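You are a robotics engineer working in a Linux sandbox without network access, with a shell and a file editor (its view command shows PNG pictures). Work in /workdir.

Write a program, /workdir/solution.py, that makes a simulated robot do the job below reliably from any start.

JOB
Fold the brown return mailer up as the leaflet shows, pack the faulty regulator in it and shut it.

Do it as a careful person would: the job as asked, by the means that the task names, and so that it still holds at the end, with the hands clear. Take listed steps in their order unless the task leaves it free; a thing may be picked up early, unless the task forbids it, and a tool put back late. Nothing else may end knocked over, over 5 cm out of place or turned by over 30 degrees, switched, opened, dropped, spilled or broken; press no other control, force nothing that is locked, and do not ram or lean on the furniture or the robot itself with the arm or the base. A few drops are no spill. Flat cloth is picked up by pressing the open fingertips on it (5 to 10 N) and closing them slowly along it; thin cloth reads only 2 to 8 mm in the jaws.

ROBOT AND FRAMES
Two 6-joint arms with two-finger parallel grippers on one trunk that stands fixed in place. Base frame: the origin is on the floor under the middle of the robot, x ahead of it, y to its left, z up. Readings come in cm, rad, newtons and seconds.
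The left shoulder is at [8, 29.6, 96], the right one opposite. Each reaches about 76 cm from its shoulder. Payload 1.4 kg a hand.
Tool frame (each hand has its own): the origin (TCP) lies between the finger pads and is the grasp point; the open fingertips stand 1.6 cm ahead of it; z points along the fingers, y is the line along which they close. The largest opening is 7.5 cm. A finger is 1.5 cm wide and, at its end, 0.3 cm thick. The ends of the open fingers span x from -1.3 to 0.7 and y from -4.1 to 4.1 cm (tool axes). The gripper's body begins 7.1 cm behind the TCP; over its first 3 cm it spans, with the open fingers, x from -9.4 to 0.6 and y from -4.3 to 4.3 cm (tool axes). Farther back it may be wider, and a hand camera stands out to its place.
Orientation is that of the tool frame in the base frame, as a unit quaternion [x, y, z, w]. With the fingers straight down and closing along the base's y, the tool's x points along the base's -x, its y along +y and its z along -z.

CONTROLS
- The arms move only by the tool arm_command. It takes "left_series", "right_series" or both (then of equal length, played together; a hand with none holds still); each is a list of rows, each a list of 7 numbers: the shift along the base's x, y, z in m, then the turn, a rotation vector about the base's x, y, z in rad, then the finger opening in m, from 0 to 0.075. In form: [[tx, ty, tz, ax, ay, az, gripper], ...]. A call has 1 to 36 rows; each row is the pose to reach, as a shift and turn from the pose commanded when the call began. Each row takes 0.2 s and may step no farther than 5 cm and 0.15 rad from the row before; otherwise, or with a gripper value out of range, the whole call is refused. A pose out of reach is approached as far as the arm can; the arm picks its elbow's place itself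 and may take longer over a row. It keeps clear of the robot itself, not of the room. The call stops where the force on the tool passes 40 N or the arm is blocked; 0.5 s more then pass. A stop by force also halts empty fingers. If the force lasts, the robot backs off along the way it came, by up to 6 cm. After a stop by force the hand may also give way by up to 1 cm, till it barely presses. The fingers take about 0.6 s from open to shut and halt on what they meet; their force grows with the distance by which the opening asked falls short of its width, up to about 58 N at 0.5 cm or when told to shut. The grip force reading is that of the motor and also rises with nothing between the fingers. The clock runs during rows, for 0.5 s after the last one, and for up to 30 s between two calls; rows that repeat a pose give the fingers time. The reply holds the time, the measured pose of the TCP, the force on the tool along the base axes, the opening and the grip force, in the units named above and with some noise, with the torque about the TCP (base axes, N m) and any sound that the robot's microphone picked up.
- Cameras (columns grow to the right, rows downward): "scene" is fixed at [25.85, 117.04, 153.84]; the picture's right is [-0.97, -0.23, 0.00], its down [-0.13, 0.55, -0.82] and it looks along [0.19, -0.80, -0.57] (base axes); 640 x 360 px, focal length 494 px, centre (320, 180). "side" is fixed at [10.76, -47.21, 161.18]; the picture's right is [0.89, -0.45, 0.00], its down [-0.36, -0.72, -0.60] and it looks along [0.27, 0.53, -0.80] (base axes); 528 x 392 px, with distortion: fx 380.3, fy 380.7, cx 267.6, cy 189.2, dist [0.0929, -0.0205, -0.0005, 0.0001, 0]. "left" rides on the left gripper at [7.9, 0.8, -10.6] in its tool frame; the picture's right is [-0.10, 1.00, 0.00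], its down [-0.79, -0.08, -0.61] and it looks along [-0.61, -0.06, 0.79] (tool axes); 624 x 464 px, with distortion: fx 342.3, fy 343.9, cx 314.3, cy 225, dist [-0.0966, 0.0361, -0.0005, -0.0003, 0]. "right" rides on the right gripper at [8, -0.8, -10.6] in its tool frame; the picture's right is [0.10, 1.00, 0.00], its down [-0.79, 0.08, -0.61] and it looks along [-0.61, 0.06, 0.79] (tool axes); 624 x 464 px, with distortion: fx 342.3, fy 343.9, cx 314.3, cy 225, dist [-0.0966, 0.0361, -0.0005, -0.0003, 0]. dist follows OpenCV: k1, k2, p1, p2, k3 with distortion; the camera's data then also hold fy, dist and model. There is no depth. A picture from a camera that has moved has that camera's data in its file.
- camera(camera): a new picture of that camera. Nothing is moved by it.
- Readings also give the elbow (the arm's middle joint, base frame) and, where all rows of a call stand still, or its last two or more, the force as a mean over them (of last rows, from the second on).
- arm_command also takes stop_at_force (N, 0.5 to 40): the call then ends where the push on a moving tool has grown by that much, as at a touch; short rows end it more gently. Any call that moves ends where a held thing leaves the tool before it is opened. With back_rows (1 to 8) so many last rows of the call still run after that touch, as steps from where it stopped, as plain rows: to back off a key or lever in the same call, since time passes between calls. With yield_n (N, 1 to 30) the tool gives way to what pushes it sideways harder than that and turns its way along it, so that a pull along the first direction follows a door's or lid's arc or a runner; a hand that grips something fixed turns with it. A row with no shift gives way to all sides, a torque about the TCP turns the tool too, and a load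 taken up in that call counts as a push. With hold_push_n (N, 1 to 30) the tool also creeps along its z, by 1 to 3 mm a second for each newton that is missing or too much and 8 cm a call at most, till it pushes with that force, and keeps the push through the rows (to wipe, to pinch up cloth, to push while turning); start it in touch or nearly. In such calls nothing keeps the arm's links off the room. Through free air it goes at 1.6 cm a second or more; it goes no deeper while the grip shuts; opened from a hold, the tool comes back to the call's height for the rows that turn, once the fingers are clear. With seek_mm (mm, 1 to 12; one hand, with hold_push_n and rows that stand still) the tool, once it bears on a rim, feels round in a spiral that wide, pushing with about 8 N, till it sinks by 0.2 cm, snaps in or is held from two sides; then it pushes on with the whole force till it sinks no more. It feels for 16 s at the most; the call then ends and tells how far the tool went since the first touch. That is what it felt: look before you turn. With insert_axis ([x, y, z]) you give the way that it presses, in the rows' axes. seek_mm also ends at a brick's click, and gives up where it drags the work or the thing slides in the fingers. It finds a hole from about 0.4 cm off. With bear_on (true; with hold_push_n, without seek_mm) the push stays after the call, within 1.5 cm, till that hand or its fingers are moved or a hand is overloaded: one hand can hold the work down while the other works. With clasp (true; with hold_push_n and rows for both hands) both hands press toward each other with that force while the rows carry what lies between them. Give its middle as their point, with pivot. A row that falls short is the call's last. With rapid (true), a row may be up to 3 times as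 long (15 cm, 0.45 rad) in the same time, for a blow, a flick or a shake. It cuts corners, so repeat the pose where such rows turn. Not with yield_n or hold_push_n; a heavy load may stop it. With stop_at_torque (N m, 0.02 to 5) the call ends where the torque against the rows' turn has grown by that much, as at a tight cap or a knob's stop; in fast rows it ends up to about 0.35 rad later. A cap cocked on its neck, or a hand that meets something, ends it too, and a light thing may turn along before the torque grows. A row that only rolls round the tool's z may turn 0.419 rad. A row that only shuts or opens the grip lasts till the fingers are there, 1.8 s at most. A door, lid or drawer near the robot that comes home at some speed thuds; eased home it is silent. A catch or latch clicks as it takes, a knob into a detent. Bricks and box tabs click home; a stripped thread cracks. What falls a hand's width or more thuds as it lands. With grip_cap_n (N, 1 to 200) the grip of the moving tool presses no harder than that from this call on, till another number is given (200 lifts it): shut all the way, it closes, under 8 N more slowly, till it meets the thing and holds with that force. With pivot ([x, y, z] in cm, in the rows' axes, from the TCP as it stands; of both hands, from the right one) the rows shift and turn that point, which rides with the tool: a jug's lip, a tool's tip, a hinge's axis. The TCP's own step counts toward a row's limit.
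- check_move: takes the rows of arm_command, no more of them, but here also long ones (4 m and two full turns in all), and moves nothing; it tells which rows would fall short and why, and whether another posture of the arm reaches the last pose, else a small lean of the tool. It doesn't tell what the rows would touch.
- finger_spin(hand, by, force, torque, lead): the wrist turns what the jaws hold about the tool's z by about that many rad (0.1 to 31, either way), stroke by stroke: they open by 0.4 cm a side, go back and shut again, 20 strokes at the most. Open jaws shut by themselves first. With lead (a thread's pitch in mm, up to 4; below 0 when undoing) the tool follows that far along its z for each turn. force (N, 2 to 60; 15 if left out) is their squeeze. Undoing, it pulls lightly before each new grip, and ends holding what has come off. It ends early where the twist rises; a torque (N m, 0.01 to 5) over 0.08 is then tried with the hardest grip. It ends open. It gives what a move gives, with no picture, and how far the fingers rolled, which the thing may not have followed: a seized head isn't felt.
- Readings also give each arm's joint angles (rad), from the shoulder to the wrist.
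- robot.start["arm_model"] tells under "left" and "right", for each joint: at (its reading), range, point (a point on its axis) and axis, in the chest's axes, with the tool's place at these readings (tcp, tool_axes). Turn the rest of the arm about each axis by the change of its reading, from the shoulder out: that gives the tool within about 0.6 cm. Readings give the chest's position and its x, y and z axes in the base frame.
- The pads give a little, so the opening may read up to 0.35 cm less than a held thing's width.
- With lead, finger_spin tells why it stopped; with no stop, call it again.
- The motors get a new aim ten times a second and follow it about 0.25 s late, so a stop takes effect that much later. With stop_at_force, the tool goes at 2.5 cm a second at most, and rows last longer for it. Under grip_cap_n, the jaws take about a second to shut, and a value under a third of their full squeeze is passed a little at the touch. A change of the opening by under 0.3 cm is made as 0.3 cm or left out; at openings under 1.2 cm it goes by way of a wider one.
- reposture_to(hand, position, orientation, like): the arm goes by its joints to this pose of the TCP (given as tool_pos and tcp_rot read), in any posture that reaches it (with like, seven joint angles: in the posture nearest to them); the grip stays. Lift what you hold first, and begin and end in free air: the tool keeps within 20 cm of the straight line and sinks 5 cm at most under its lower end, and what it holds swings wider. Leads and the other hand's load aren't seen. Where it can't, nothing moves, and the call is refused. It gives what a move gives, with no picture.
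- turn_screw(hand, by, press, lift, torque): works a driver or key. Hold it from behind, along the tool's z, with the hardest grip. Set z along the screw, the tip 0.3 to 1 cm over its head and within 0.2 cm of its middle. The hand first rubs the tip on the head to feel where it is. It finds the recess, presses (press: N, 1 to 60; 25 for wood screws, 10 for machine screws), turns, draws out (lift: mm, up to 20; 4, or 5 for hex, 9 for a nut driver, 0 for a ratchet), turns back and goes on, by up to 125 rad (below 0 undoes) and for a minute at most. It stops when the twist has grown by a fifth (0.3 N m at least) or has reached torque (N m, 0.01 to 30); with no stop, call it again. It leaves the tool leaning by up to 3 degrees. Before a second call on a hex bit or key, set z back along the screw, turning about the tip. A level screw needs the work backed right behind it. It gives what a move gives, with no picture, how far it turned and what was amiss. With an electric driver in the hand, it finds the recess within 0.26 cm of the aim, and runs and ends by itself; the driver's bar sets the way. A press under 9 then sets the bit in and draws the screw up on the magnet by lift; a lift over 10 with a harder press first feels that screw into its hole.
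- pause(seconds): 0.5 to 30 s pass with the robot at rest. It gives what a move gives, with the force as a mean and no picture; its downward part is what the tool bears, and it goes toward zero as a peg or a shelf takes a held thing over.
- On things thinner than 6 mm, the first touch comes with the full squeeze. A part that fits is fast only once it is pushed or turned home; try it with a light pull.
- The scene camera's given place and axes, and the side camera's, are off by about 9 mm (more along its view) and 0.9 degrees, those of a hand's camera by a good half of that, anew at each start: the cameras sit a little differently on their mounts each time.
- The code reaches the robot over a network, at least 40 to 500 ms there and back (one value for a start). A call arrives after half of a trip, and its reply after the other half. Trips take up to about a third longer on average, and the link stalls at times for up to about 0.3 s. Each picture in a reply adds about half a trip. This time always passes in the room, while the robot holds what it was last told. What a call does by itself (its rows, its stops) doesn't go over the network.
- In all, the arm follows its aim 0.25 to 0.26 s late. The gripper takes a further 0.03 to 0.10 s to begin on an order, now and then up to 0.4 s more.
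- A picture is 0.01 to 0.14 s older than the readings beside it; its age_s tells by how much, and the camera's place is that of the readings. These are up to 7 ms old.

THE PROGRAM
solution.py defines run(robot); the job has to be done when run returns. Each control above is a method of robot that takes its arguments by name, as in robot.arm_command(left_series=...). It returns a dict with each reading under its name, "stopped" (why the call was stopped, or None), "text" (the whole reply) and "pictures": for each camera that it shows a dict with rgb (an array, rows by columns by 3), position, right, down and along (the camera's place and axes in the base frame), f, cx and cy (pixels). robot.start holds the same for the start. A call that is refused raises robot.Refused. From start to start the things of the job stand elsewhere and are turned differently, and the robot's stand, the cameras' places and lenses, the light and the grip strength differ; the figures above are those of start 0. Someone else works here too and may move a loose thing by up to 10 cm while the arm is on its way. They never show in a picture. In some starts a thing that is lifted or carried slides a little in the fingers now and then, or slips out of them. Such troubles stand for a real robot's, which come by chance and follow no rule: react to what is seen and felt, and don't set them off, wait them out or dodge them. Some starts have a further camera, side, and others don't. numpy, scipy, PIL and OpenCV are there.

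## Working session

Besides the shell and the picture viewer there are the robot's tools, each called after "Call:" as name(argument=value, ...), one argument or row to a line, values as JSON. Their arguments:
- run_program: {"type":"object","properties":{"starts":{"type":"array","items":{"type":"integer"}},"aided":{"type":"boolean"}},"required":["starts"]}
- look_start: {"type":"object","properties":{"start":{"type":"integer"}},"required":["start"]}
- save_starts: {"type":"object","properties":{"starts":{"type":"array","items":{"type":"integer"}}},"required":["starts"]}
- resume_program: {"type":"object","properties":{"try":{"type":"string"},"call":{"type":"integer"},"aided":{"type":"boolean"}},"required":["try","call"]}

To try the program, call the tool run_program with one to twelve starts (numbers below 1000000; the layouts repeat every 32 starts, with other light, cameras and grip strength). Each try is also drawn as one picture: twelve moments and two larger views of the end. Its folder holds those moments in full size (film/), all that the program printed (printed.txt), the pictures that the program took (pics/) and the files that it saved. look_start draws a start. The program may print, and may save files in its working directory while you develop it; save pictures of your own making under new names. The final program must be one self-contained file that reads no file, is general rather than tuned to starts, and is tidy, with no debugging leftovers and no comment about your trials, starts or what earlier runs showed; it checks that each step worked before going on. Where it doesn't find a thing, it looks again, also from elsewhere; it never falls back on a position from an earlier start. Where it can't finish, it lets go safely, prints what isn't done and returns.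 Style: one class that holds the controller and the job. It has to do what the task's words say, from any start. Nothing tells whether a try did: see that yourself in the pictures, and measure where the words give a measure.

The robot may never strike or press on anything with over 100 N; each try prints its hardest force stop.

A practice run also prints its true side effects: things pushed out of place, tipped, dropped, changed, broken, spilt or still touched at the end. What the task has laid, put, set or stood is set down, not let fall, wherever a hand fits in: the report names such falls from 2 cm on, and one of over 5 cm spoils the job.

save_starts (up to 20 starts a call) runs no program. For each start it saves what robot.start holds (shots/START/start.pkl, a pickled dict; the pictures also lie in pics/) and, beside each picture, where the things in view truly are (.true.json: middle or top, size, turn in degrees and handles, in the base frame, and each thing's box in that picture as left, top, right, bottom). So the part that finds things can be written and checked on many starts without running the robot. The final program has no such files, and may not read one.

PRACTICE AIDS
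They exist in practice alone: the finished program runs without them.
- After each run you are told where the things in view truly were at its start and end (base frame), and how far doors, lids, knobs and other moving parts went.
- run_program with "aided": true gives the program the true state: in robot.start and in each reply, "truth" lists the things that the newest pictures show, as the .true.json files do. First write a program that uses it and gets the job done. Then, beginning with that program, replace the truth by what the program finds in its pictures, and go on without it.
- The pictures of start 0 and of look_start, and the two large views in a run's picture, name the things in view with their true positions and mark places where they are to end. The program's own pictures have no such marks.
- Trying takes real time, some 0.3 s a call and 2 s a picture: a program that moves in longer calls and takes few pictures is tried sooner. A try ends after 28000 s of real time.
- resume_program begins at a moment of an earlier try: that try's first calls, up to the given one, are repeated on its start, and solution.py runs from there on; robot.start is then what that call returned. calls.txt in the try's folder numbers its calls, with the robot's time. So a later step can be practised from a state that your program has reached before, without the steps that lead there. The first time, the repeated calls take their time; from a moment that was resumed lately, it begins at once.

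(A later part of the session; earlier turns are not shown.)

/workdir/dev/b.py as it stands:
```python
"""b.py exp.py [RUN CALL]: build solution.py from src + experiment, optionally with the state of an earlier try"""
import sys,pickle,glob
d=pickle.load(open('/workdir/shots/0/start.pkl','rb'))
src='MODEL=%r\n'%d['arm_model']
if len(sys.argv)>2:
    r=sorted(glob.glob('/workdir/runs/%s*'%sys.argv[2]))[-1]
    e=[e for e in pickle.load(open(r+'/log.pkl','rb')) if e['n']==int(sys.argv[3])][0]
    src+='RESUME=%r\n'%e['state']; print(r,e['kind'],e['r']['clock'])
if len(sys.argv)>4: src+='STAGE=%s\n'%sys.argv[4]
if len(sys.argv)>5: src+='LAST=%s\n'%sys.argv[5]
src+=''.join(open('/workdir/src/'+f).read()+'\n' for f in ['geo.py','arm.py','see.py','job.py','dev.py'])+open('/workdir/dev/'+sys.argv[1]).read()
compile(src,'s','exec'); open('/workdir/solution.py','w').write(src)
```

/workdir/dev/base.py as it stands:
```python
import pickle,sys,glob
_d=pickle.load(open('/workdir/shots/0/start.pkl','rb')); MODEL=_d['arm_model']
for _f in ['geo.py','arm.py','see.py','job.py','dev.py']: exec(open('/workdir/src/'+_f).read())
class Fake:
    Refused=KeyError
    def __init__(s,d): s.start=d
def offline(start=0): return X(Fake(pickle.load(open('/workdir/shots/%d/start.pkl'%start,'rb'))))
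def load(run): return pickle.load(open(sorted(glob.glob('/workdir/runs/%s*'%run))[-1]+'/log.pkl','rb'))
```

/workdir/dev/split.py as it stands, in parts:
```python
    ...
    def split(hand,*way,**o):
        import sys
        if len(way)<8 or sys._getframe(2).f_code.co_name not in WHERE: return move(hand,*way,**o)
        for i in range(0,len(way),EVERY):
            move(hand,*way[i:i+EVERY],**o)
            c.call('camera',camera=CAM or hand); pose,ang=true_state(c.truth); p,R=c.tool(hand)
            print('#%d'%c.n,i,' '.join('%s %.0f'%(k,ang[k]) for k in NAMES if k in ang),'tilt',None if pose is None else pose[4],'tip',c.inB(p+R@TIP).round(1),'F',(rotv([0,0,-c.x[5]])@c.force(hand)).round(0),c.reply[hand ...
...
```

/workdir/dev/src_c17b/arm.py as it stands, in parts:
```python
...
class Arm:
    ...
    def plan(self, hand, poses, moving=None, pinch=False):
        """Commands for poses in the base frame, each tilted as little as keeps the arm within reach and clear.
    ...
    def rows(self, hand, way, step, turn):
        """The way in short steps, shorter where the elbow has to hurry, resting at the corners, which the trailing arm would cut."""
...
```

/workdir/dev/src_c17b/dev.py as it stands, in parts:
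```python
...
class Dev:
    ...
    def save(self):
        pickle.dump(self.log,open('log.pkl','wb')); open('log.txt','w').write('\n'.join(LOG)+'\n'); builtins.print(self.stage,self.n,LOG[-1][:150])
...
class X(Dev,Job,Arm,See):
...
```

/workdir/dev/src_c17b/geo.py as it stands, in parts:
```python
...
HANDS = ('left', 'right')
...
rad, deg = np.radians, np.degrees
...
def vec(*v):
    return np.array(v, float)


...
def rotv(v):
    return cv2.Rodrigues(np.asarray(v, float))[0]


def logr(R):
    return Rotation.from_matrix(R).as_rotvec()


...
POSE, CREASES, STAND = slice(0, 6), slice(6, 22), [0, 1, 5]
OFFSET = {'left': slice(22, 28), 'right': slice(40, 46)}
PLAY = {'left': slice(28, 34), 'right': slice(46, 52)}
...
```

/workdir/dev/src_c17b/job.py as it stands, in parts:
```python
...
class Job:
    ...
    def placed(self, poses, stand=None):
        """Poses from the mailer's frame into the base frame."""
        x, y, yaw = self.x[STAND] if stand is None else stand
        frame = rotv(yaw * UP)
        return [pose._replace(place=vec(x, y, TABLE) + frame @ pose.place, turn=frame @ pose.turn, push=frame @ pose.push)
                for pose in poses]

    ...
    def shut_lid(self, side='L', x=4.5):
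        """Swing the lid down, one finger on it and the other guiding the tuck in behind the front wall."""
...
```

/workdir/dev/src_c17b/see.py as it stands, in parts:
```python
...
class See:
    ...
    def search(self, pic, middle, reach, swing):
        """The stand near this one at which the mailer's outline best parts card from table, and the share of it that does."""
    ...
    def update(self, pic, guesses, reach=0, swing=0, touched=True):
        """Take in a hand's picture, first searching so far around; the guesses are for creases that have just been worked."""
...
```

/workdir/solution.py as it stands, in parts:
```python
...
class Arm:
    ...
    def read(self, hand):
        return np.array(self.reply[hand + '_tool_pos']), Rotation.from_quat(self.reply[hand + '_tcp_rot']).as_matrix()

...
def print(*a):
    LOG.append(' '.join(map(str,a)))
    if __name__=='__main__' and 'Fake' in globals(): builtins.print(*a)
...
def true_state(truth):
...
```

Call:
run_program(
  starts=[166],
  aided=true,
)

```text
start 166: the program ran to its end; ended at 1013 s after 396 calls; force stops 0; side effects: none; picture: runs/136_start166/film.png
truly, at the start (base frame, cm): brown return mailer middle [41.0, 11.3, 74.1], turned -53.0 degrees; faulty regulator middle [44.3, -23.3, 76.0], turned 34.0 degrees; brown return mailer inside top [41.4, 11.6, 74.3], turned -53.0 degrees; regulator tray middle [43.9, -23.5, 74.7], turned 34.0 degrees; brown return mailer right front ear middle [41.5, -2.8, 74.1], turned to -0.0 degrees (shut 90.0, open 0.0); brown return mailer left front ear middle [27.6, 15.4, 74.1], turned to -0.0 degrees (shut 90.0, open 0.0); brown return mailer left outer wall middle [33.7, 20.8, 74.1], turned to -0.0 degrees (shut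 90.0, open 0.0); brown return mailer left wall top middle [31.9, 23.2, 74.1], turned to 0.0 degrees (shut 90.0, open 0.0); brown return mailer left inner wall middle [30.1, 25.5, 74.1], turned to 0.0 degrees (shut 90.0, open 0.0); brown return mailer front wall middle [34.5, 6.3, 74.1], turned to 0.0 degrees (shut 90.0, open 0.0); brown return mailer right inner wall middle [51.9, -2.9, 74.1], turned to 0.0 degrees (shut 90.0, open 0.0); brown return mailer right wall top middle [50.2, -0.6, 74.1], turned to 0.0 degrees (shut 90.0, open 0.0); brown return mailer left back ear middle [40.6, 25.4, 74.1], turned to 0.0 degrees (shut 90.0, open 0.0); brown return mailer right outer wall middle [48.3, 1.8, 74.1], turned to -0.0 degrees (shut 90.0, open 0.0); brown return mailer back wall middle [47.6, 16.4, 74.1], turned to -0.0 degrees (shut 90.0, open 0.0); brown return mailer left lid wing middle [48.0, 29.4, 74.1], turned to 0.0 degrees (shut 90.0, open 0.0)
truly, at the end (base frame, cm): brown return mailer middle [42.7, 9.9, 74.1], turned -93.0 degrees; faulty regulator middle [43.5, 10.5, 75.9], turned 89.0 degrees; brown return mailer inside top [43.1, 9.9, 74.3], turned -93.0 degrees; regulator tray middle [43.9, -23.5, 74.7], turned 34.0 degrees; brown return mailer left wall top middle [43.2, 19.0, 79.4], turned to 93.2 degrees (shut 90.0, open 0.0); brown return mailer left front ear middle [40.0, 19.1, 76.7], turned to 89.5 degrees (shut 90.0, open 0.0); brown return mailer left outer wall middle [43.2, 19.3, 76.8], turned to 89.5 degrees (shut 90.0, open 0.0); brown return mailer left inner wall middle [43.2, 18.6, 76.8], turned to 86.0 degrees (shut 90.0, open 0.0); brown return mailer left lid wing middle [43.1, 18.1, 77.3], turned to 92.6 degrees (shut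 90.0, open 0.0); brown return mailer left back ear middle [46.3, 18.8, 76.6], turned to 89.5 degrees (shut 90.0, open 0.0); brown return mailer front wall middle [37.0, 10.2, 76.8], turned to 89.1 degrees (shut 90.0, open 0.0); brown return mailer tuck flap middle [37.3, 10.2, 76.7], turned to 88.5 degrees (shut 90.0, open 0.0); brown return mailer lid middle [42.8, 9.9, 79.2], turned to 91.0 degrees (shut 90.0, open 0.0)
truly, parts that move: brown return mailer right front ear turns from 90 (shut) to 0 (open) degrees: -0 at the start, -0 to 162.1 on the way, 89.5 at the end; brown return mailer left front ear turns from 90 (shut) to 0 (open) degrees: -0 at the start, -0 to 159.7 on the way, 89.5 at the end; brown return mailer left outer wall turns from 90 (shut) to 0 (open) degrees: -0 at the start, -0 to 90.5 on the way, 89.5 at the end; brown return mailer left wall top turns from 90 (shut) to 0 (open) degrees: 0 at the start, 0 to 99 on the way, 93.2 at the end; brown return mailer left inner wall turns from 90 (shut) to 0 (open) degrees: 0 at the start, 0 to 110.5 on the way, 86 at the end; brown return mailer front wall turns from 90 (shut) to 0 (open) degrees: 0 at the start, 0 to 96.1 on the way, 89.1 at the end; brown return mailer right inner wall turns from 90 (shut) to 0 (open) degrees: 0 at the start, 0 to 110.2 on the way, 87 at the end; brown return mailer right wall top turns from 90 (shut) to 0 (open) degrees: 0 at the start, 0 to 98.5 on the way, 92.3 at the end
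20 396 The regulator is packed and the mailer is shut.
```

```bash
cd /workdir && cp dev/final_132.py solution.py && awk '/shutting the lid/{f=1} f' runs/136_start166/log.txt | cut -c1-170; python3 dev/ls.py 136; cat > dev/lr.py <<'EOF'
# readings during shut_lid in a DEV run
import sys
exec(open('/workdir/dev/base.py').read())
for e in load(sys.argv[1]):
    if 'shut_lid' in e['stack'] or 'shut_lid' in e.get('stack',[]):
        r=e['r']
        p,a=true_state(e['truth']) if e['kind']=='pic' else (None,{})
        builtins.print(e['n'],e['kind'],e['stack'][:3],r['clock'],np.array(r['left_tool_pos']),r['left_tcp_rot'],r['left_width'],np.array(r['left_contact_force']),'' if p is None else p,a.get('lid',''),a.get('tuck',''))
EOF
python3 dev/lr.py 136_start166 | cut -c1-220
```

```text
== 20 shutting the lid 373
#377 r (43.5 11.5 -87) err(-0.3 1.6 1.9) wingL 93 | front=89 827/21 85%274 s14 
   plan right back tilt 12 margin 0.16 gap -0.1 2 6
#381 r (43.6 11.6 -87) err(-0.2 1.7 2.3)  |  458/4 91%162 s10 
   plan right back tilt 12 margin 0.11 gap -0.1 2 6
#385 l (43.3 11.5 -87) err(-0.1 1.5 3.2)  |  244/5 96%44 s3 
#395 l (42.7 11.7 -90) err(0.0 1.8 3.3) lid 91 tuck 88 | lid=89 tuck=86 439/7 91%290 s3 f0.75
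The regulator is packed and the mailer is shut.
136_start166 lid -1(-2) tuck 66(67) err y -0.1 slid 0.1 -0.7 -2 lid 91 []
374 move ['go', 'move', 'travel'] 936.5 [30.03 47.93 96.  ] [-0.257, 0.958, 0.035, 0.124] 7.49 [4.4 3.2 2.3]   
375 move ['go', 'move', 'release'] 939.1 [30.03 47.91 95.99] [-0.257, 0.958, 0.035, 0.124] 7.49 [2.3 2.7 1.2]   
376 move ['wait', 'picture', 'look'] 940.3 [30.03 47.91 95.99] [-0.257, 0.958, 0.035, 0.124] 7.49 [2.  1.6 0.6]   
377 pic ['picture', 'look', 'release'] 940.3 [30.03 47.91 95.99] [-0.257, 0.958, 0.035, 0.124] 7.49 [2.  1.6 0.6] [ 43.8    9.9   74.1  -88.85   0.  ] -0.6 66.0
378 move ['go', 'move', 'travel'] 944.9 [30.03 47.9  95.99] [-0.257, 0.958, 0.035, 0.124] 7.49 [1.8 0.8 1. ]   
379 move ['go', 'move', 'travel'] 948.4 [30.02 47.9  95.99] [-0.257, 0.958, 0.035, 0.124] 7.49 [2.2 1.2 0.3]   
380 move ['wait', 'picture', 'look'] 949.5 [30.02 47.9  95.99] [-0.257, 0.958, 0.035, 0.124] 7.49 [2.4 1.  1. ]   
381 pic ['picture', 'look', 'approach'] 949.5 [30.02 47.9  95.99] [-0.257, 0.958, 0.035, 0.124] 7.49 [2.4 1.  1. ] [ 43.8    9.9   74.1  -88.85   0.  ] -0.6 66.0
382 move ['go', 'move', 'back_stop'] 954.9 [30.02 47.9  95.99] [-0.257, 0.958, 0.035, 0.124] 7.49 [ 0.9  1.  -0.3]   
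383 move ['go', 'move', 'travel'] 959.4 [48.98  4.99 98.21] [0.694, 0.692, -0.085, 0.18] 5.09 [ 2.4 -1.3  2.4]   
384 move ['wait', 'picture', 'look'] 960.5 [48.99  4.9  98.16] [0.695, 0.691, -0.085, 0.179] 5.09 [ 0.4 -0.4  1.2]   
385 pic ['picture', 'look', 'approach'] 960.5 [48.99  4.9  98.16] [0.695, 0.691, -0.085, 0.179] 5.09 [ 0.4 -0.4  1.2] [ 43.4   10.    74.1  -90.57   0.  ] -0.6 66.0
386 move ['go', 'move', 'shut_lid'] 969.5 [39.36  4.67 83.34] [0.688, 0.607, 0.117, 0.38] 3.72 [-0.2  0.3  5.2]   
387 move ['go', 'move', 'shut_lid'] 972.2 [38.25  4.96 81.18] [0.7, 0.688, -0.109, 0.157] 5.09 [-1.8  1.  15.7]   
388 move ['wait', 'shut_lid', 'achieve'] 982.8 [38.25  4.94 81.18] [0.7, 0.687, -0.11, 0.158] 5.09 [-1.5  0.4 15.7]   
389 move ['go', 'move', 'lift_off'] 985.8 [37.73  7.57 89.05] [0.7, 0.689, -0.107, 0.156] 5.09 [ 0.5 -1.2 -2. ]   
390 move ['go', 'move', 'lift_off'] 988.7 [37.75  7.57 89.07] [0.699, 0.689, -0.107, 0.158] 5.09 [ 0.  -0.5 -1.9]   
391 move ['go', 'move', 'travel'] 992.1 [37.76  7.56 89.1 ] [0.699, 0.689, -0.107, 0.158] 5.09 [ 0.7 -0.1 -1.3]   
392 move ['wait', 'shut_lid', 'achieve'] 1002.7 [37.8   7.56 89.14] [0.699, 0.689, -0.106, 0.158] 5.09 [ 0.6 -1.7  0.2]   
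393 move ['go', 'move', 'travel'] 1005.2 [38.46 12.05 98.09] [0.256, 0.961, -0.027, 0.096] 7.49 [-5.   2.5 -3.3]   
394 move ['wait', 'picture', 'look_from_afar'] 1006.4 [38.45 12.07 98.13] [0.256, 0.962, -0.027, 0.096] 7.49 [-4.6  1.4 -2.2]   
395 pic ['picture', 'look_from_afar', 'take_stock'] 1006.4 [38.45 12.07 98.13] [0.256, 0.962, -0.027, 0.096] 7.49 [-4.6  1.4 -2.2] [ 42.7    9.9   74.1  -92.86   0.  ] 91.0 88.5
```

```bash
cd /workdir && grep -E "tool_pos|tcp_rot|width" runs/135_start166/printed.txt; python3 - <<'EOF'
exec(open('/workdir/dev/base.py').read())
for e in load('136_start166'):
    if e['n'] in (381,382,385,387): builtins.print(e['n'],e['r']['right_tool_pos'],e['r']['right_tcp_rot'],e['r']['right_contact_force'])
from PIL import Image
import glob
a=sorted(glob.glob('runs/136_start166/pics/*.png'))[-5:-1]; b=['runs/132_start166/pics/%s.png'%s for s in ('420_left','424_right','428_right','433_left')]
builtins.print(a)
W=Image.new('RGB',(1664,620))
for j,fs in enumerate((a,b)):
  for i,f in enumerate(fs):
    W.paste(Image.open(f).convert('RGB').resize((416,309)),(i*416,j*310))
W.save('dev/m.png')
EOF
```

```text
381 [52.37, -3.15, 81.46] [-0.007, 0.886, 0.464, -0.025] [-0.1, -0.5, 2.3]
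382 [50.65, 2.72, 74.45] [0.01, 0.871, 0.487, -0.072] [0.8, -1.2, 16.7]
385 [50.63, 2.72, 74.45] [0.009, 0.87, 0.488, -0.072] [0.1, -1.8, 18.7]
387 [50.62, 2.78, 74.44] [0.008, 0.869, 0.489, -0.072] [-0.3, -1.3, 16.3]
['runs/136_start166/pics/422_left.png', 'runs/136_start166/pics/426_right.png', 'runs/136_start166/pics/431_right.png', 'runs/136_start166/pics/435_left.png']
```

View /workdir/dev/m.png

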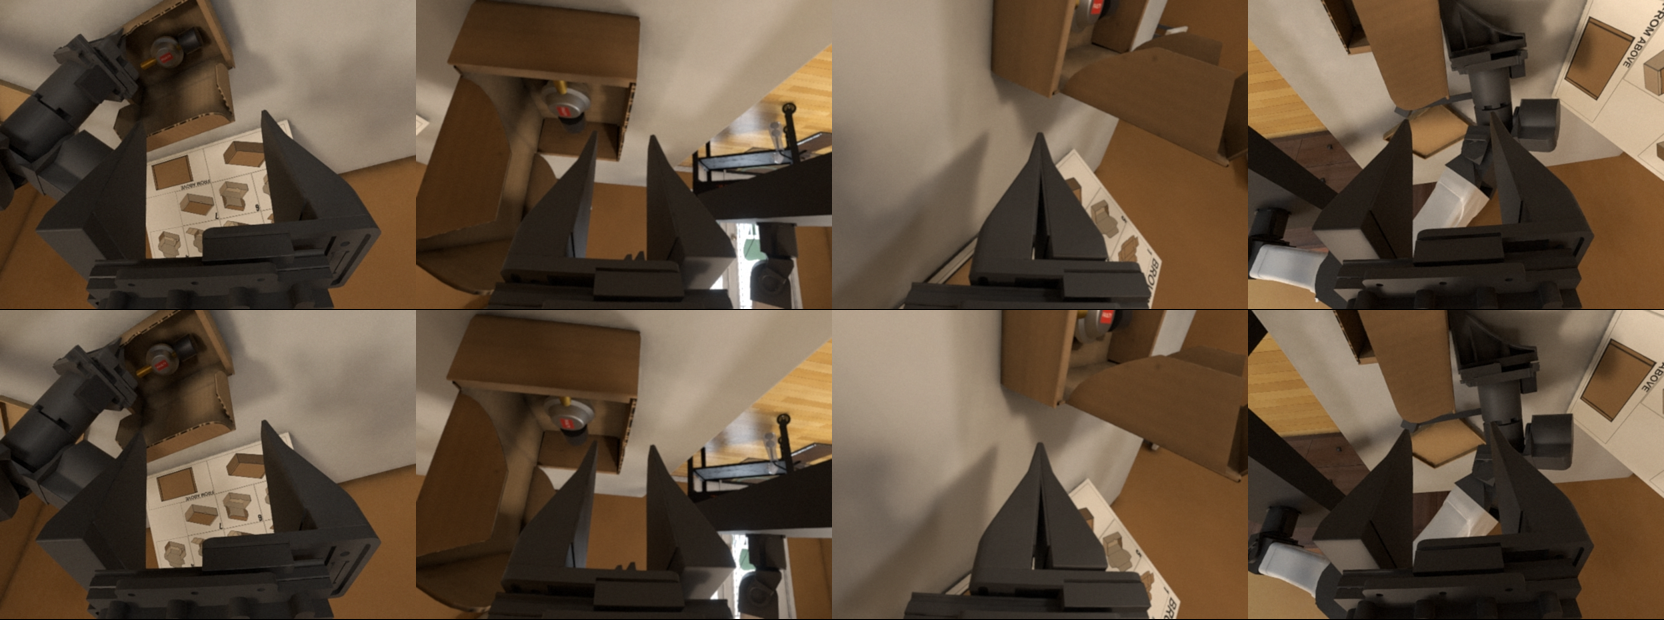

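```bash
cd /workdir && grep -E "joint angles" runs/133_start166/printed.txt; cat > dev/lt.py <<'EOF'
# tilts that the planner gives the lid-shutting hand
exec(open('/workdir/dev/base.py').read())
import glob,os
class Stop(Exception): pass
def tilts(e,shift=None,right=None,verbose=False):
    c=offline(0); c.__dict__.update(pickle.loads(e['state'])); c.reply={**c.reply,**e['r']}
    if shift is not None: c.x[STAND]+=shift
    if right is not None: c.reply['right_joint angles']=right
    out=[]
    def approach(hand,make,moving=None,pinch=False,**o):
        P=c.placed(make()); W=c.plan(hand,P,moving,pinch)
        for pose,(p,R,g) in zip(P,W):
            out.append(deg(rotv([0,0,-c.x[5]])@logr(R@pose.turn.T)))
        out.append(c.planned)
        raise Stop
    c.approach=approach; c.withdraw=lambda:None; c.back_stop=lambda s:None
    try: c.shut_lid()
    except Stop: pass
    return np.array(out[:-1]),out[-1]
def last_look(L):
    return [e for e in L if e['kind']=='pic' and 'shut_lid' in e['stack'] and 'approach' in e['stack'] and 'back_stop' not in e['stack']][0]
if len(sys.argv)==1:
    e=last_look(load('136_start166'))
    for sh,r in ((None,None),(vec(-1.8,.1,rad(1.6)),[0.389, 1.426, 0.0, 0.738, 0.726, 0.667, 0.525])):
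        T,pl=tilts(e,sh,r); builtins.print(np.round(pl,2)); builtins.print(T.T.round().astype(int))
else:
    for d in sorted(glob.glob('/workdir/runs/*')):
        n=int(os.path.basename(d)[:3])
        if n<int(sys.argv[1]) or not os.path.exists(d+'/log.txt') or 'shutting the lid' not in open(d+'/log.txt').read(): continue
        try: e=last_look(load(os.path.basename(d)))
        except IndexError: continue
        T,pl=tilts(e); builtins.print(os.path.basename(d),np.round(pl,1),T[[1,5,10,14,18,22,-1],0].round())
EOF
python3 dev/lt.py; python3 dev/lt.py 113
```

```text
left_joint angles: [0.658, 0.482, 0.0, 1.911, 0.333, 1.401, -0.922]
right_joint angles: [0.389, 1.426, 0.0, 0.738, 0.726, 0.667, 0.525]
[4.   0.23 4.29]
[[ 7  3  3  3  3  3  3  3  3  3  3  3  3  3  2  2  2  2  2  2  2  1  1  1  1  1  1  0]
 [-2 -2 -2 -2 -2 -2 -2 -2 -2 -2 -2 -2 -2 -2 -2 -2 -2 -2 -2 -2 -2 -2 -2 -1 -1 -1 -1  0]
 [-3 -3 -3 -3 -3 -3 -3 -3 -3 -3 -3 -3 -3 -3 -3 -3 -3 -3 -3 -3 -3 -3 -3 -3 -3 -3 -3 -3]]
[0.   0.19 4.29]
[[ 3  3  3  3  3  3  3  3  3  3  3  3  2  2  2  2  2  2  2  2  2  1  1  1  1  1  1  0]
 [-2 -2 -2 -2 -2 -2 -2 -2 -2 -2 -2 -2 -2 -2 -2 -2 -2 -2 -2 -2 -2 -2 -2 -2 -1 -1 -1  0]
 [-3 -3 -3 -3 -3 -3 -3 -3 -3 -3 -3 -3 -3 -3 -3 -3 -3 -3 -3 -3 -3 -3 -3 -3 -3 -3 -3 -3]]
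113_start113 [0.  0.2 4.3] [-1. -1. -1. -1. -0. -1. -3.]
113_start114 [0.  0.1 4.3] [-0. -0. -0. -0. -0. -1. -3.]
113_start115 [0.  0.2 3.8] [ 1.  1.  1.  1.  1. -0. -2.]
113_start116 [4.  0.2 4.3] [-0. -0. -0. -0.  0. -1. -3.]
113_start117 [0.  0.2 4.3] [ 1.  1.  1.  1.  1. -0. -2.]
113_start118 [0.  0.1 4.3] [-3. -3. -3. -3. -2. -3. -5.]
114_start120 [0.  0.2 4.3] [-1. -1. -1. -1. -1. -2. -3.]
114_start121 [0.  0.2 4.3] [ 1.  1.  1.  1.  0. -0. -2.]
114_start123 [0.  0.1 4.3] [-3. -3. -3. -3. -3. -4. -5.]
114_start124 [0.  0.2 4.4] [-2. -2. -2. -2. -1. -2. -4.]
114_start127 [0.  0.1 4.4] [-2. -2. -2. -2. -2. -3. -5.]
118_start128 [0.  0.3 4. ] [4. 4. 4. 4. 3. 3. 1.]
118_start129 [4.  0.2 4.4] [-1. -1. -1. -1. -1. -2. -4.]
118_start131 [4.  0.3 4.3] [4. 4. 4. 4. 3. 3. 1.]
118_start132 [4.  0.1 4.3] [ 1.  1.  1.  1.  1.  0. -2.]
118_start133 [0.  0.2 4.3] [-2. -2. -2. -2. -2. -3. -5.]
118_start135 [0.  0.2 4.1] [-2. -2. -2. -2. -1. -2. -4.]
119_start136 [12.   0.2  4.3] [ 2. -6. -6. -6. -5. -7. -8.]
119_start137 [0.  0.2 4.3] [ 1.  1.  1.  1.  1. -0. -2.]
119_start138 [0.  0.2 4.4] [-1. -1. -1. -1. -1. -2. -3.]
119_start139 [0.  0.2 4.4] [-1. -1. -1. -0. -0. -1. -3.]
119_start141 [0.  0.2 4.1] [-1. -1. -1. -1. -1. -2. -4.]
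119_start142 [4.  0.2 4.3] [-2. -2. -2. -2. -2. -3. -5.]
136_start166 [4.  0.2 4.3] [ 3.  3.  3.  2.  2.  1. -0.]
```

```bash
cd /workdir && cat > dev/lt2.py <<'EOF'
import sys
src=open('/workdir/dev/lt.py').read().split('if len(sys.argv)==1')[0]; exec(src)
e=last_look(load('136_start166'))
c=offline(0); builtins.print(c.arm['left']['range'].T)
for sh in ((-1.8,0,1.6),(-3,0,1.6),(-4,0,1.6),(-1.8,1.5,1.6),(-1.8,-1.5,1.6),(-1.8,0,6),(-1.8,0,-3)):
    T,pl=tilts(e,vec(sh[0],sh[1],rad(sh[2])),[0.389, 1.426, 0.0, 0.738, 0.726, 0.667, 0.525]); builtins.print(sh,np.round(pl,2),T[[1,5,10,14,18,22,-1],0].round())
c.__dict__.update(pickle.loads(e['state'])); c.reply={**c.reply,**e['r']}
builtins.print(deg(c.x[OFFSET['left']]).round(1),deg(c.x[PLAY['left']]).round(1))
for f in load('136_start166'):
    if f['n'] in (384,386,387): builtins.print(f['r']['left_joint angles'],f['r']['left_moment'])
EOF
python3 dev/lt2.py; sed -n 1,175p src/see.py | grep -n "def \|^[A-Z_]* *[,=]" | cut -c1-170
```

```text
[[-2.58 -1.54  0.03 -1.54  0.03 -2.06]
 [ 3.02  2.06  3.05  1.54  3.11  2.06]]
(-1.8, 0, 1.6) [0.   0.19 4.29] [ 3.  3.  3.  2.  2.  1. -0.]
(-3, 0, 1.6) [0.   0.24 4.29] [ 3.  3.  3.  2.  2.  1. -0.]
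(-4, 0, 1.6) [0.   0.27 4.29] [ 3.  3.  3.  2.  2.  1. -0.]
(-1.8, 1.5, 1.6) [0.   0.2  4.29] [ 3.  3.  3.  2.  2.  1. -0.]
(-1.8, -1.5, 1.6) [0.   0.16 3.71] [ 3.  3.  3.  2.  2.  1. -0.]
(-1.8, 0, 6) [0.   0.22 4.3 ] [ 3.  2.  2.  2.  2.  1. -0.]
(-1.8, 0, -3) [0.   0.15 4.29] [3. 3. 3. 3. 2. 2. 0.]
[-2.5  0.2 -0.   3.2  0.   0.5] [-0.1 -0.  -0.  -0.2  0.4 -0. ]
[0.517, 0.77, 0.0, 0.752, 1.311, 1.312, -1.019] [0.03, -0.04, 0.06]
[0.81, 0.339, 0.0, 2.368, -0.367, 1.759, -0.967] [0.02, -0.03, 0.02]
[0.637, 0.525, 0.0, 1.85, 0.482, 1.306, -0.916] [0.12, -0.3, 0.14]
1:PLAY_SIZE = rad(np.array([.15, .15, .15, .4, .5, .5]))
2:CAMERA, SIGHT = np.array([8, 0, -10.6]), unit([-0.35, 0, 0.94])
3:EDGE_PLACES = np.arange(16, 44, 0.5)
4:LABEL_HEIGHT = TABLE + 3.1
5:FINGER_CORNER = np.array([[0.7, -3.87, 1.4], [0.7, 3.87, 1.4]])
8:def lattice(*axes):
12:def sample(image, pixels):
17:def find_fingertip(rgb, pixel, reach=36, zoom=4):
37:    def start_estimate(self):
49:    def expect(self, index, value, spread):
57:    def loosen(self, index, spread):
60:    def unsettle(self, by):
64:    def view(self, pic, x=None):
77:    def bare_table(self, view, rays):
83:    def table_tint(self, camera, tints):
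92:    def on_gripper(self, hand, view, rays):
99:    def develop(self, camera, pic):
125:    def search(self, pic, middle, reach, swing):
145:    def overlap(self, pic, x):
152:    def edge_model(self, pic, view, frames, x):
```

```bash
cd /workdir && cat > dev/l1.py <<'EOF'
Dev.PEEK=False
def run(robot):
    c=X(robot)
    c.x[STAND]+=vec(-1.4,0.2,rad(0.5))
    c.aim={h:c.read(h) for h in HANDS}
    print({k:v for k,v in robot.start.items() if k.startswith('left_')})
    c.withdraw=lambda:None; c.back_stop=lambda s:None
    t=c.travel; first=[1]
    def travel(*a,**k):
        if first: first.pop(); return
        t(*a,**k)
    c.travel=travel
    try: c.shut_lid()
    except SystemExit: pass
    finally: c.save()
EOF
python3 dev/b.py l1.py 136_start166 384 20; sed -n 37,62p src/see.py; grep -n "def update" -A62 src/see.py | cut -c1-190
```

```text
/workdir/runs/136_start166 move 960.5
    def start_estimate(self):
        self.x = np.zeros(STATES)
        spread = np.full(STATES, rad(0.1))
        self.x[2], spread[:3] = TABLE + CARD / 2, 0.05
        for hand in HANDS:
            spread[OFFSET[hand]], spread[PLAY[hand]] = rad(np.array([.6, .6, .8, 2, 2, 2])), PLAY_SIZE
            spread[MOUNT[hand]] = [.3, .3, .3, .008, .008, .008]
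        self.P, self.before = np.diag(spread ** 2), self.x.copy()
        self.seen_from = {hand: self.joints(hand) for hand in HANDS}
        self.edge, self.edge_votes, self.tints = 22.0, np.zeros(len(EDGE_PLACES)), {}
        self.tray, self.regulator, self.fixed = None, None, []

    def expect(self, index, value, spread):
        """Forget what was known of these states and take a new guess."""
        index = np.atleast_1d(np.arange(STATES)[index])
        self.P[index, :] = self.P[:, index] = 0
        self.P[index, index] = np.square(spread)
        if value is not None:
            self.x[index] = value

    def loosen(self, index, spread):
        self.P[index, index] += np.square(spread)

    def unsettle(self, by):
        """The creases that have been folded may have changed by so many degrees, the others hardly."""
        self.loosen(np.arange(STATES)[CREASES], rad(by) * np.where(np.abs(self.x[CREASES]) > 0.1, 1, 0.1))
315:    def update(self, pic, guesses, reach=0, swing=0, touched=True):
316-        """Take in a hand's picture, first searching so far around; the guesses are for creases that have just been worked."""
317-        self.moved_on(pic['camera'])
318-        if touched:
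319-            self.loosen(STAND, vec(0.3, 0.3, rad(1)))
320-            self.unsettle(1)
321-        for name in self.fixed:
322-            self.expect(crease(name), rad(90), rad(1))
323-        for name, guess in guesses.items():
324-            self.expect(crease(name), rad(guess), rad(20))
325-        share, x, P = (0, None, None) if reach else self.track(pic, guesses, self.x[STAND])
326-        if share < 0.62:
327-            stand, score = self.search(pic, self.x[STAND], reach or 12, swing or 32)
328-            self.found = stand * (1, 1, 57.3), score  # DEV
329-            if score > (0.3 if swing > 90 else 0.1):
330-                seen = self.seen, self.surprise  # DEV
331-                other = self.track(pic, guesses, stand, 150)
332-                if other[0] <= share + 0.08: self.seen, self.surprise = seen if share else (self.seen, self.surprise)  # DEV
333-                if other[0] > share + 0.08:
334-                    share, x, P = other
335-        if share:
336-            self.x, self.P = x, P
337-        return share > 0
338-
339-    def picture(self, camera):
340-        """A picture is older than the readings beside it, so the arm comes to rest first."""
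341-        self.wait(0.6)
342-        self.call('camera', camera=camera)
343-        return self.develop(camera, self.reply['pictures'][camera])
344-
345-    def look(self, hand, **guesses):
346-        found = self.update(self.picture(hand), guesses)
347-        self.compare(hand, guesses)  # DEV
348-        if not found:
349-            raise Hitch('the mailer is not as expected')
350-
351-    def look_from_afar(self, hand, target, distance=34, swing=0, pitch=8, roll=0):
352-        """Point a hand's camera at a place, as nearly from this side and distance as the arm can."""
353-        out = target[:2] - self.arm[hand]['point'][0, :2]
354-        changes = lattice([0, -20, 20, -40, 40], np.arange(0, 50, 7), [0, -15, 15], [0, -5, 5, 10])
355-        views = changes[np.argsort(np.linalg.norm(changes / (2, 1, 1, 0.4), axis=1))] + (swing, pitch, roll, distance)
356-        R = np.array([down(deg(np.arctan2(out[1], out[0])) + view[0], *view[1:3]) for view in views])
357-        p = target - R @ CAMERA - views[:, 3:] * (R @ SIGHT)
358-        q, margin = self.inverse(hand, p, R)
359-        usable = np.flatnonzero((margin > 0.2) & (self.clearance(hand, q, 7.5) > 3))
360-        if not len(usable):
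361-            raise Hitch('no place to look from')
362-        self.travel(hand, (*self.aim_for(hand, p[usable[0]], R[usable[0]], np.zeros(3), np.zeros(3)), 7.5))
363-        return self.picture(hand)
364-
365-    def note_table_edge(self, pic):
366-        """Count for each x of EDGE_PLACES along how much of it the picture shows table ahead and something else behind."""
367-        spots = lattice(EDGE_PLACES, np.arange(-36, 56), [TABLE]).reshape(len(EDGE_PLACES), -1, 3)
368-        table = np.clip((0.25 - pic['brown']) / 0.1, -1, 1) * (1 - pic['hidden'])
369-        ahead, behind = (sample(table, project(pic, self.view(pic)[0], spots + (shift, 0, 0))) for shift in (1, -1))
370-        clear = inland((spots[..., :2] - self.x[:2]) @ rotv(self.x[5] * UP)[:2, :2]) == 0
371-        self.edge_votes += (np.maximum(np.minimum(ahead, -behind), 0) * clear).sum(1)
372-        if self.tray is None and self.edge_votes.max() > 5:
373-            self.edge = EDGE_PLACES[np.convolve(self.edge_votes, [1, 2, 3, 2, 1], 'same').argmax()]
374-
375-    def find_label(self, pic):
376-        """The regulator's middle and the way of its axis, by the red label on its top; None if that doesn't show."""
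377-        red, green, blue = np.moveaxis(np.log(cv2.GaussianBlur(pic['rgb'].astype(np.float32), (0, 0), 1) + 6), -1, 0)
```

Call:
resume_program(
  try="132_start166",
  call=381,
  aided=true,
)

```text
start 166: the program crashed; ended at 961 s after 1 calls; force stops 0; side effects: none; picture: runs/137_start166/film.png
truly, at the start (base frame, cm): brown return mailer middle [41.0, 11.3, 74.1], turned -53.0 degrees; faulty regulator middle [44.3, -23.3, 76.0], turned 34.0 degrees; brown return mailer inside top [41.4, 11.6, 74.3], turned -53.0 degrees; regulator tray middle [43.9, -23.5, 74.7], turned 34.0 degrees; brown return mailer right front ear middle [41.5, -2.8, 74.1], turned to -0.0 degrees (shut 90.0, open 0.0); brown return mailer left front ear middle [27.6, 15.4, 74.1], turned to -0.0 degrees (shut 90.0, open 0.0); brown return mailer left outer wall middle [33.7, 20.8, 74.1], turned to -0.0 degrees (shut 90.0, open 0.0); brown return mailer left wall top middle [31.9, 23.2, 74.1], turned to 0.0 degrees (shut 90.0, open 0.0); brown return mailer left inner wall middle [30.1, 25.5, 74.1], turned to 0.0 degrees (shut 90.0, open 0.0); brown return mailer front wall middle [34.5, 6.3, 74.1], turned to 0.0 degrees (shut 90.0, open 0.0); brown return mailer right inner wall middle [51.9, -2.9, 74.1], turned to 0.0 degrees (shut 90.0, open 0.0); brown return mailer right wall top middle [50.2, -0.6, 74.1], turned to 0.0 degrees (shut 90.0, open 0.0); brown return mailer left back ear middle [40.6, 25.4, 74.1], turned to 0.0 degrees (shut 90.0, open 0.0); brown return mailer right outer wall middle [48.3, 1.8, 74.1], turned to -0.0 degrees (shut 90.0, open 0.0); brown return mailer back wall middle [47.6, 16.4, 74.1], turned to -0.0 degrees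 (shut 90.0, open 0.0); brown return mailer left lid wing middle [48.0, 29.4, 74.1], turned to 0.0 degrees (shut 90.0, open 0.0)
truly, at the end (base frame, cm): brown return mailer middle [41.6, 10.1, 74.1], turned -89.0 degrees; faulty regulator middle [41.8, 10.3, 75.9], turned 91.0 degrees; brown return mailer inside top [42.0, 10.2, 74.3], turned -89.0 degrees; brown return mailer right back ear middle [44.9, 1.2, 76.7], turned to 89.5 degrees (shut 90.0, open 0.0); brown return mailer right inner wall middle [41.7, 1.5, 76.8], turned to 86.6 degrees (shut 90.0, open 0.0); brown return mailer right outer wall middle [41.7, 0.8, 76.8], turned to 89.5 degrees (shut 90.0, open 0.0); brown return mailer back wall middle [47.2, 10.2, 76.8], turned to 90.0 degrees (shut 90.0, open 0.0); brown return mailer tuck flap middle [45.4, 10.2, 91.3], turned to 67.5 degrees (shut 90.0, open 0.0); brown return mailer right wall top middle [41.7, 1.1, 79.4], turned to 92.6 degrees (shut 90.0, open 0.0); brown return mailer right front ear middle [38.5, 1.1, 76.7], turned to 89.5 degrees (shut 90.0, open 0.0); brown return mailer right lid wing middle [45.5, 2.1, 85.1], turned to 92.6 degrees (shut 90.0, open 0.0); brown return mailer lid middle [47.4, 10.2, 84.9], turned to -1.5 degrees (shut 90.0, open 0.0); brown return mailer front wall middle [35.9, 10.1, 76.8], turned to 89.1 degrees (shut 90.0, open 0.0); brown return mailer left back ear middle [44.6, 19.2, 76.7], turned to 89.5 degrees (shut 90.0, open 0.0); brown return mailer left inner wall middle [41.4, 18.8, 76.8], turned to 86.9 degrees (shut 90.0, open 0.0); brown return mailer left lid wing middle [45.3, 18.3, 85.1], turned to 92.9 degrees (shut 90.0, open 0.0)
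truly, parts that move: brown return mailer right front ear turns from 90 (shut) to 0 (open) degrees: -0 at the start, -0 to 158.2 on the way, 89.5 at the end; brown return mailer left front ear turns from 90 (shut) to 0 (open) degrees: -0 at the start, -0 to 158 on the way, 89.5 at the end; brown return mailer left outer wall turns from 90 (shut) to 0 (open) degrees: -0 at the start, -0 to 90.5 on the way, 89.5 at the end; brown return mailer left wall top turns from 90 (shut) to 0 (open) degrees: 0 at the start, 0 to 99 on the way, 92.3 at the end; brown return mailer left inner wall turns from 90 (shut) to 0 (open) degrees: 0 at the start, 0 to 102.6 on the way, 86.9 at the end; brown return mailer front wall turns from 90 (shut) to 0 (open) degrees: 0 at the start, 0 to 95.5 on the way, 89.1 at the end; brown return mailer right inner wall turns from 90 (shut) to 0 (open) degrees: 0 at the start, 0 to 105.6 on the way, 86.6 at the end; brown return mailer right wall top turns from 90 (shut) to 0 (open) degrees: 0 at the start, 0 to 98.3 on the way, 92.6 at the end
20 385 {'left_tool_pos': [47.45, 5.54, 97.84], 'left_tcp_rot': [0.688, 0.701, -0.108, 0.156], 'left_contact_force': [-7.0, 3.2, -3.2], 'left_mean force': [-6
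Traceback (most recent call last):
  File "solution.py", line 1861, in run
    try: c.shut_lid()
         ~~~~~~~~~~^^
  File "solution.py", line 1759, in shut_lid
    way = self.approach(hand, poses, 'lid')
  File "solution.py", line 1109, in approach
    self.look(hand)
    ~~~~~~~~~^^^^^^
  File "solution.py", line 838, in look
    found = self.update(self.picture(hand), guesses)
                        ~~~~~~~~~~~~^^^^^^
  File "solution.py", line 833, in picture
    self.wait(0.6)
    ~~~~~~~~~^^^^^
  File "solution.py", line 415, in wait
    self.call('pause', seconds=seconds)
    ~~~~~~~~~^^^^^^^^^^^^^^^^^^^^^^^^^^
  File "solution.py", line 412, in call
    self.note(control, arguments)  # DEV
    ~~~~~~~~~^^^^^^^^^^^^^^^^^^^^
  File "solution.py", line 1810, in note
    self.log.append(dict(kind='pic' if kw else 'move',n=self.n,state=self.state(),stack=st[2:8],r={k:v for k,v in r.items() if k not in('pictures','arm_model')},**kw))
                                                                     ~~~~~~~~~~^^
  File "solution.py", line 1800, in state
    def state(self): return pickle.dumps({k:v for k,v in self.__dict__.items() if k not in('log','robot','reply','arm','truth','troubles')})
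                            ~~~~~~~~~~~~^^^^^^^^^^^^^^^^^^^^^^^^^^^^^^^^^^^^^^^^^^^^^^^^^^^^^^^^^^^^^^^^^^^^^^^^^^^^^^^^^^^^^^^^^^^^^^^^^^^^
AttributeError: Can't get local object 'run.<locals>.<lambda>'
```

```bash
cd /workdir && cat > dev/l1.py <<'EOF'
Dev.PEEK=False
X.withdraw=lambda s:None; X.back_stop=lambda s,side:None
FIRST=[1]
def travel(s,*a,**k):
    if FIRST: FIRST.pop(); return
    Arm.travel(s,*a,**k)
X.travel=travel
def run(robot):
    c=X(robot)
    c.x[STAND]+=vec(-1.4,0.2,rad(0.5))
    c.aim={h:c.read(h) for h in HANDS}
    try: c.shut_lid()
    except SystemExit: pass
    finally: c.save()
EOF
python3 dev/b.py l1.py 136_start166 384 20
```

```text
/workdir/runs/136_start166 move 960.5
```

Call:
resume_program(
  try="132_start166",
  call=381,
  aided=true,
)

```text
start 166: the program ran to its end; ended at 1006 s after 12 calls; force stops 0; side effects: none; picture: runs/138_start166/film.png
truly, at the start (base frame, cm): brown return mailer middle [41.0, 11.3, 74.1], turned -53.0 degrees; faulty regulator middle [44.3, -23.3, 76.0], turned 34.0 degrees; brown return mailer inside top [41.4, 11.6, 74.3], turned -53.0 degrees; regulator tray middle [43.9, -23.5, 74.7], turned 34.0 degrees; brown return mailer right front ear middle [41.5, -2.8, 74.1], turned to -0.0 degrees (shut 90.0, open 0.0); brown return mailer left front ear middle [27.6, 15.4, 74.1], turned to -0.0 degrees (shut 90.0, open 0.0); brown return mailer left outer wall middle [33.7, 20.8, 74.1], turned to -0.0 degrees (shut 90.0, open 0.0); brown return mailer left wall top middle [31.9, 23.2, 74.1], turned to 0.0 degrees (shut 90.0, open 0.0); brown return mailer left inner wall middle [30.1, 25.5, 74.1], turned to 0.0 degrees (shut 90.0, open 0.0); brown return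 mailer front wall middle [34.5, 6.3, 74.1], turned to 0.0 degrees (shut 90.0, open 0.0); brown return mailer right inner wall middle [51.9, -2.9, 74.1], turned to 0.0 degrees (shut 90.0, open 0.0); brown return mailer right wall top middle [50.2, -0.6, 74.1], turned to 0.0 degrees (shut 90.0, open 0.0); brown return mailer left back ear middle [40.6, 25.4, 74.1], turned to 0.0 degrees (shut 90.0, open 0.0); brown return mailer right outer wall middle [48.3, 1.8, 74.1], turned to -0.0 degrees (shut 90.0, open 0.0); brown return mailer back wall middle [47.6, 16.4, 74.1], turned to -0.0 degrees (shut 90.0, open 0.0); brown return mailer left lid wing middle [48.0, 29.4, 74.1], turned to 0.0 degrees (shut 90.0, open 0.0)
truly, at the end (base frame, cm): brown return mailer middle [40.9, 9.9, 74.1], turned -91.0 degrees; brown return mailer inside top [41.3, 9.9, 74.3], turned -91.0 degrees; brown return mailer lid middle [40.9, 9.9, 79.2], turned to 91.0 degrees (shut 90.0, open 0.0); brown return mailer left wall top middle [41.1, 18.9, 79.4], turned to 92.3 degrees (shut 90.0, open 0.0); brown return mailer front wall middle [35.2, 10.1, 76.8], turned to 89.1 degrees (shut 90.0, open 0.0); brown return mailer tuck flap middle [35.5, 10.1, 76.7], turned to 88.5 degrees (shut 90.0, open 0.0); brown return mailer left lid wing middle [41.0, 18.0, 77.3], turned to 92.9 degrees (shut 90.0, open 0.0); brown return mailer right wall top middle [40.6, 0.9, 79.4], turned to 92.6 degrees (shut 90.0, open 0.0); brown return mailer left inner wall middle [41.1, 18.6, 76.8], turned to 86.9 degrees (shut 90.0, open 0.0); brown return mailer left outer wall middle [41.1, 19.3, 76.8], turned to 89.5 degrees (shut 90.0, open 0.0); brown return mailer back wall middle [46.4, 9.8, 76.8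], turned to 91.4 degrees (shut 90.0, open 0.0); brown return mailer right lid wing middle [40.6, 1.8, 77.3], turned to 92.5 degrees (shut 90.0, open 0.0); brown return mailer right inner wall middle [40.6, 1.3, 76.8], turned to 86.6 degrees (shut 90.0, open 0.0); brown return mailer right outer wall middle [40.6, 0.6, 76.8], turned to 89.5 degrees (shut 90.0, open 0.0); regulator tray middle [43.9, -23.5, 74.7], turned 34.0 degrees
truly, parts that move: brown return mailer right front ear turns from 90 (shut) to 0 (open) degrees: -0 at the start, -0 to -0 on the way, -0 at the end; brown return mailer left front ear turns from 90 (shut) to 0 (open) degrees: -0 at the start, -0 to -0 on the way, -0 at the end; brown return mailer left outer wall turns from 90 (shut) to 0 (open) degrees: -0 at the start, -0 to 89.5 on the way, 89.5 at the end; brown return mailer left wall top turns from 90 (shut) to 0 (open) degrees: 0 at the start, 0 to 92.3 on the way, 92.3 at the end; brown return mailer left inner wall turns from 90 (shut) to 0 (open) degrees: 0 at the start, 0 to 86.9 on the way, 86.9 at the end; brown return mailer front wall turns from 90 (shut) to 0 (open) degrees: 0 at the start, 0 to 89.4 on the way, 89.1 at the end; brown return mailer right inner wall turns from 90 (shut) to 0 (open) degrees: 0 at the start, 0 to 86.6 on the way, 86.6 at the end; brown return mailer right wall top turns from 90 (shut) to 0 (open) degrees: 0 at the start, 0 to 92.6 on the way, 92.6 at the end
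20 396 #396 l (41.0 11.6 -88) err(0.1 1.7 2.9) lid 91 tuck 88 | lid=89 tuck=86 437/14 91%281 s3 f0.85
```

```bash
cd /workdir && cp dev/final_132.py solution.py; r=$(ls runs | tail -1); cut -c1-170 runs/$r/log.txt; python3 dev/lr.py $r | cut -c1-220 | head -8
```

```text
#386 l (41.8 11.7 -86) err(0.2 1.6 3.1) topL 92 |  249/8 94%49 s6 
#396 l (41.0 11.6 -88) err(0.1 1.7 2.9) lid 91 tuck 88 | lid=89 tuck=86 437/14 91%281 s3 f0.85
385 move ['wait', 'picture', 'look'] 961.0 [47.45  5.53 97.84] [0.688, 0.701, -0.108, 0.156] 5.05 [-5.8  2.8 -3.1]   
386 pic ['picture', 'look', 'approach'] 961.0 [47.45  5.53 97.84] [0.688, 0.701, -0.108, 0.156] 5.05 [-5.8  2.8 -3.1] [ 41.6   10.1   74.1  -89.43   0.  ] -1.5 67.5
387 move ['go', 'move', 'shut_lid'] 969.2 [37.61  4.74 83.37] [0.69, 0.63, 0.087, 0.346] 4.26 [1.  0.1 1.7]   
388 move ['go', 'move', 'shut_lid'] 971.8 [36.78  4.89 81.27] [0.695, 0.692, -0.114, 0.157] 5.02 [ 0.9 -1.8 13.4]   
389 move ['wait', 'shut_lid', 'run'] 982.3 [36.76  4.89 81.26] [0.695, 0.692, -0.114, 0.158] 5.02 [ 1.  -1.3 13.8]   
390 move ['go', 'move', 'lift_off'] 985.3 [36.27  7.48 89.07] [0.695, 0.693, -0.114, 0.155] 5.02 [ 0.6  0.5 -3.1]   
391 move ['go', 'move', 'lift_off'] 987.6 [36.29  7.47 89.08] [0.695, 0.693, -0.114, 0.155] 5.02 [ 0.8 -0.6 -2.2]   
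392 move ['go', 'move', 'travel'] 991.7 [36.31  7.47 89.11] [0.695, 0.693, -0.114, 0.155] 5.02 [ 0.  -0.2 -1.5]   
```

```bash
cd /workdir && cat > dev/lt3.py <<'EOF'
import sys
src=open('/workdir/dev/lt.py').read().split('if len(sys.argv)==1')[0]; exec(src)
for name in '101_start79 101_start83 102_start86 106_start102 108_start111 113_start114 113_start116 119_start138 119_start139 119_start141 119_start142 136_start166 138_start166'.split():
    L=load(name); e=[e for e in L if e['kind']=='pic' and 'shut_lid' in e['stack'] and 'approach' in e['stack'] and 'back_stop' not in e['stack']][0]
    c=offline(0); c.__dict__.update(pickle.loads(e['state'])); c.reply={**c.reply,**e['r']}
    out=[]
    def approach(hand,make,moving=None,pinch=False,**o):
        out.extend(c.rows(hand,c.plan(hand,c.placed(make()),moving,pinch)[1:],1.5,0.13)); raise Stop
    c.approach=approach; c.withdraw=lambda:None; c.back_stop=lambda s:None
    try: c.shut_lid()
    except Stop: pass
    s=name+' %d rows '%len(out)
    M=[f for f in L if f['n']>e['n'] and f['kind']=='move' and f['stack'][2]=='shut_lid']
    for f in M:
        p,R=np.array(f['r']['left_tool_pos']),Rotation.from_quat(f['r']['left_tcp_rot']).as_matrix()
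        if f['r'].get('stopped'):
            row=int(re.search(r'row (\d+)',f['r']['stopped'])[1])
            d=[np.linalg.norm(p-o[0]) for o in out]; a=[deg(np.linalg.norm(logr(R@o[1].T))) for o in out]
            s+='stop %d: nearest place row %d (%.1f), nearest turn row %d (%.0f) w %.1f g %.0f; '%(row,np.argmin(d)+1,min(d),np.argmin(a[:38])+1,min(a[:38]),f['r']['left_width'],f['r']['left_grip_force'])
    s+='end off %s %s F %s'%((p-out[-1][0]).round(1),deg(logr(R@out[-1][1].T)).round(),np.round(f['r']['left_contact_force']))
    builtins.print(s)
EOF
python3 dev/lt3.py
```

```text
101_start79 47 rows stop 20: nearest place row 18 (0.1), nearest turn row 20 (1) w 3.8 g 2; end off [1.2 1.9 8.7] [-1. -4. -0.] F [ 3. -1. -0.]
101_start83 43 rows stop 30: nearest place row 28 (0.2), nearest turn row 31 (1) w 3.0 g 2; end off [1.1 1.7 8.6] [-1. -3. -0.] F [ 0. -1. -2.]
102_start86 44 rows stop 28: nearest place row 25 (0.4), nearest turn row 28 (1) w 3.1 g 2; end off [1.2 1.5 8.7] [-1. -3. -0.] F [ 1. -1. -1.]
106_start102 43 rows stop 29: nearest place row 27 (0.1), nearest turn row 29 (1) w 3.1 g 2; end off [0.9 1.8 8.8] [-1. -3. -0.] F [ 0. -2. -2.]
108_start111 47 rows stop 29: nearest place row 26 (0.2), nearest turn row 29 (1) w 3.1 g 2; end off [0.9 1.9 8.7] [-1. -3. -0.] F [ 2. -2. -0.]
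113_start114 48 rows stop 32: nearest place row 30 (0.3), nearest turn row 32 (1) w 3.1 g 1; end off [1.  1.6 8.8] [-1. -3. -0.] F [-0. -0. -1.]
113_start116 46 rows stop 31: nearest place row 28 (0.3), nearest turn row 30 (2) w 3.0 g 2; end off [1.2 1.6 8.9] [-1. -3. -0.] F [ 2. -1. -1.]
119_start138 44 rows stop 17: nearest place row 15 (0.3), nearest turn row 17 (1) w 4.0 g 1; end off [1.2 1.7 8.7] [-1. -4.  0.] F [ 2. -1. -1.]
119_start139 44 rows stop 29: nearest place row 26 (0.3), nearest turn row 29 (2) w 3.0 g 2; end off [1.  1.5 8.8] [-1. -3. -1.] F [ 1. -1. -0.]
119_start141 46 rows end off [ 1.4 -0.7  0.7] [-1. -4. -0.] F [-2.  2. 14.]
119_start142 47 rows end off [ 1.6 -0.5  0.7] [-1. -4. -0.] F [-2.  1. 15.]
136_start166 47 rows end off [ 1.5 -0.7  0.9] [-1. -4. -0.] F [-2.  1. 16.]
138_start166 46 rows end off [ 1.5 -0.9  0.9] [-2. -4. -1.] F [ 1. -2. 13.]
```

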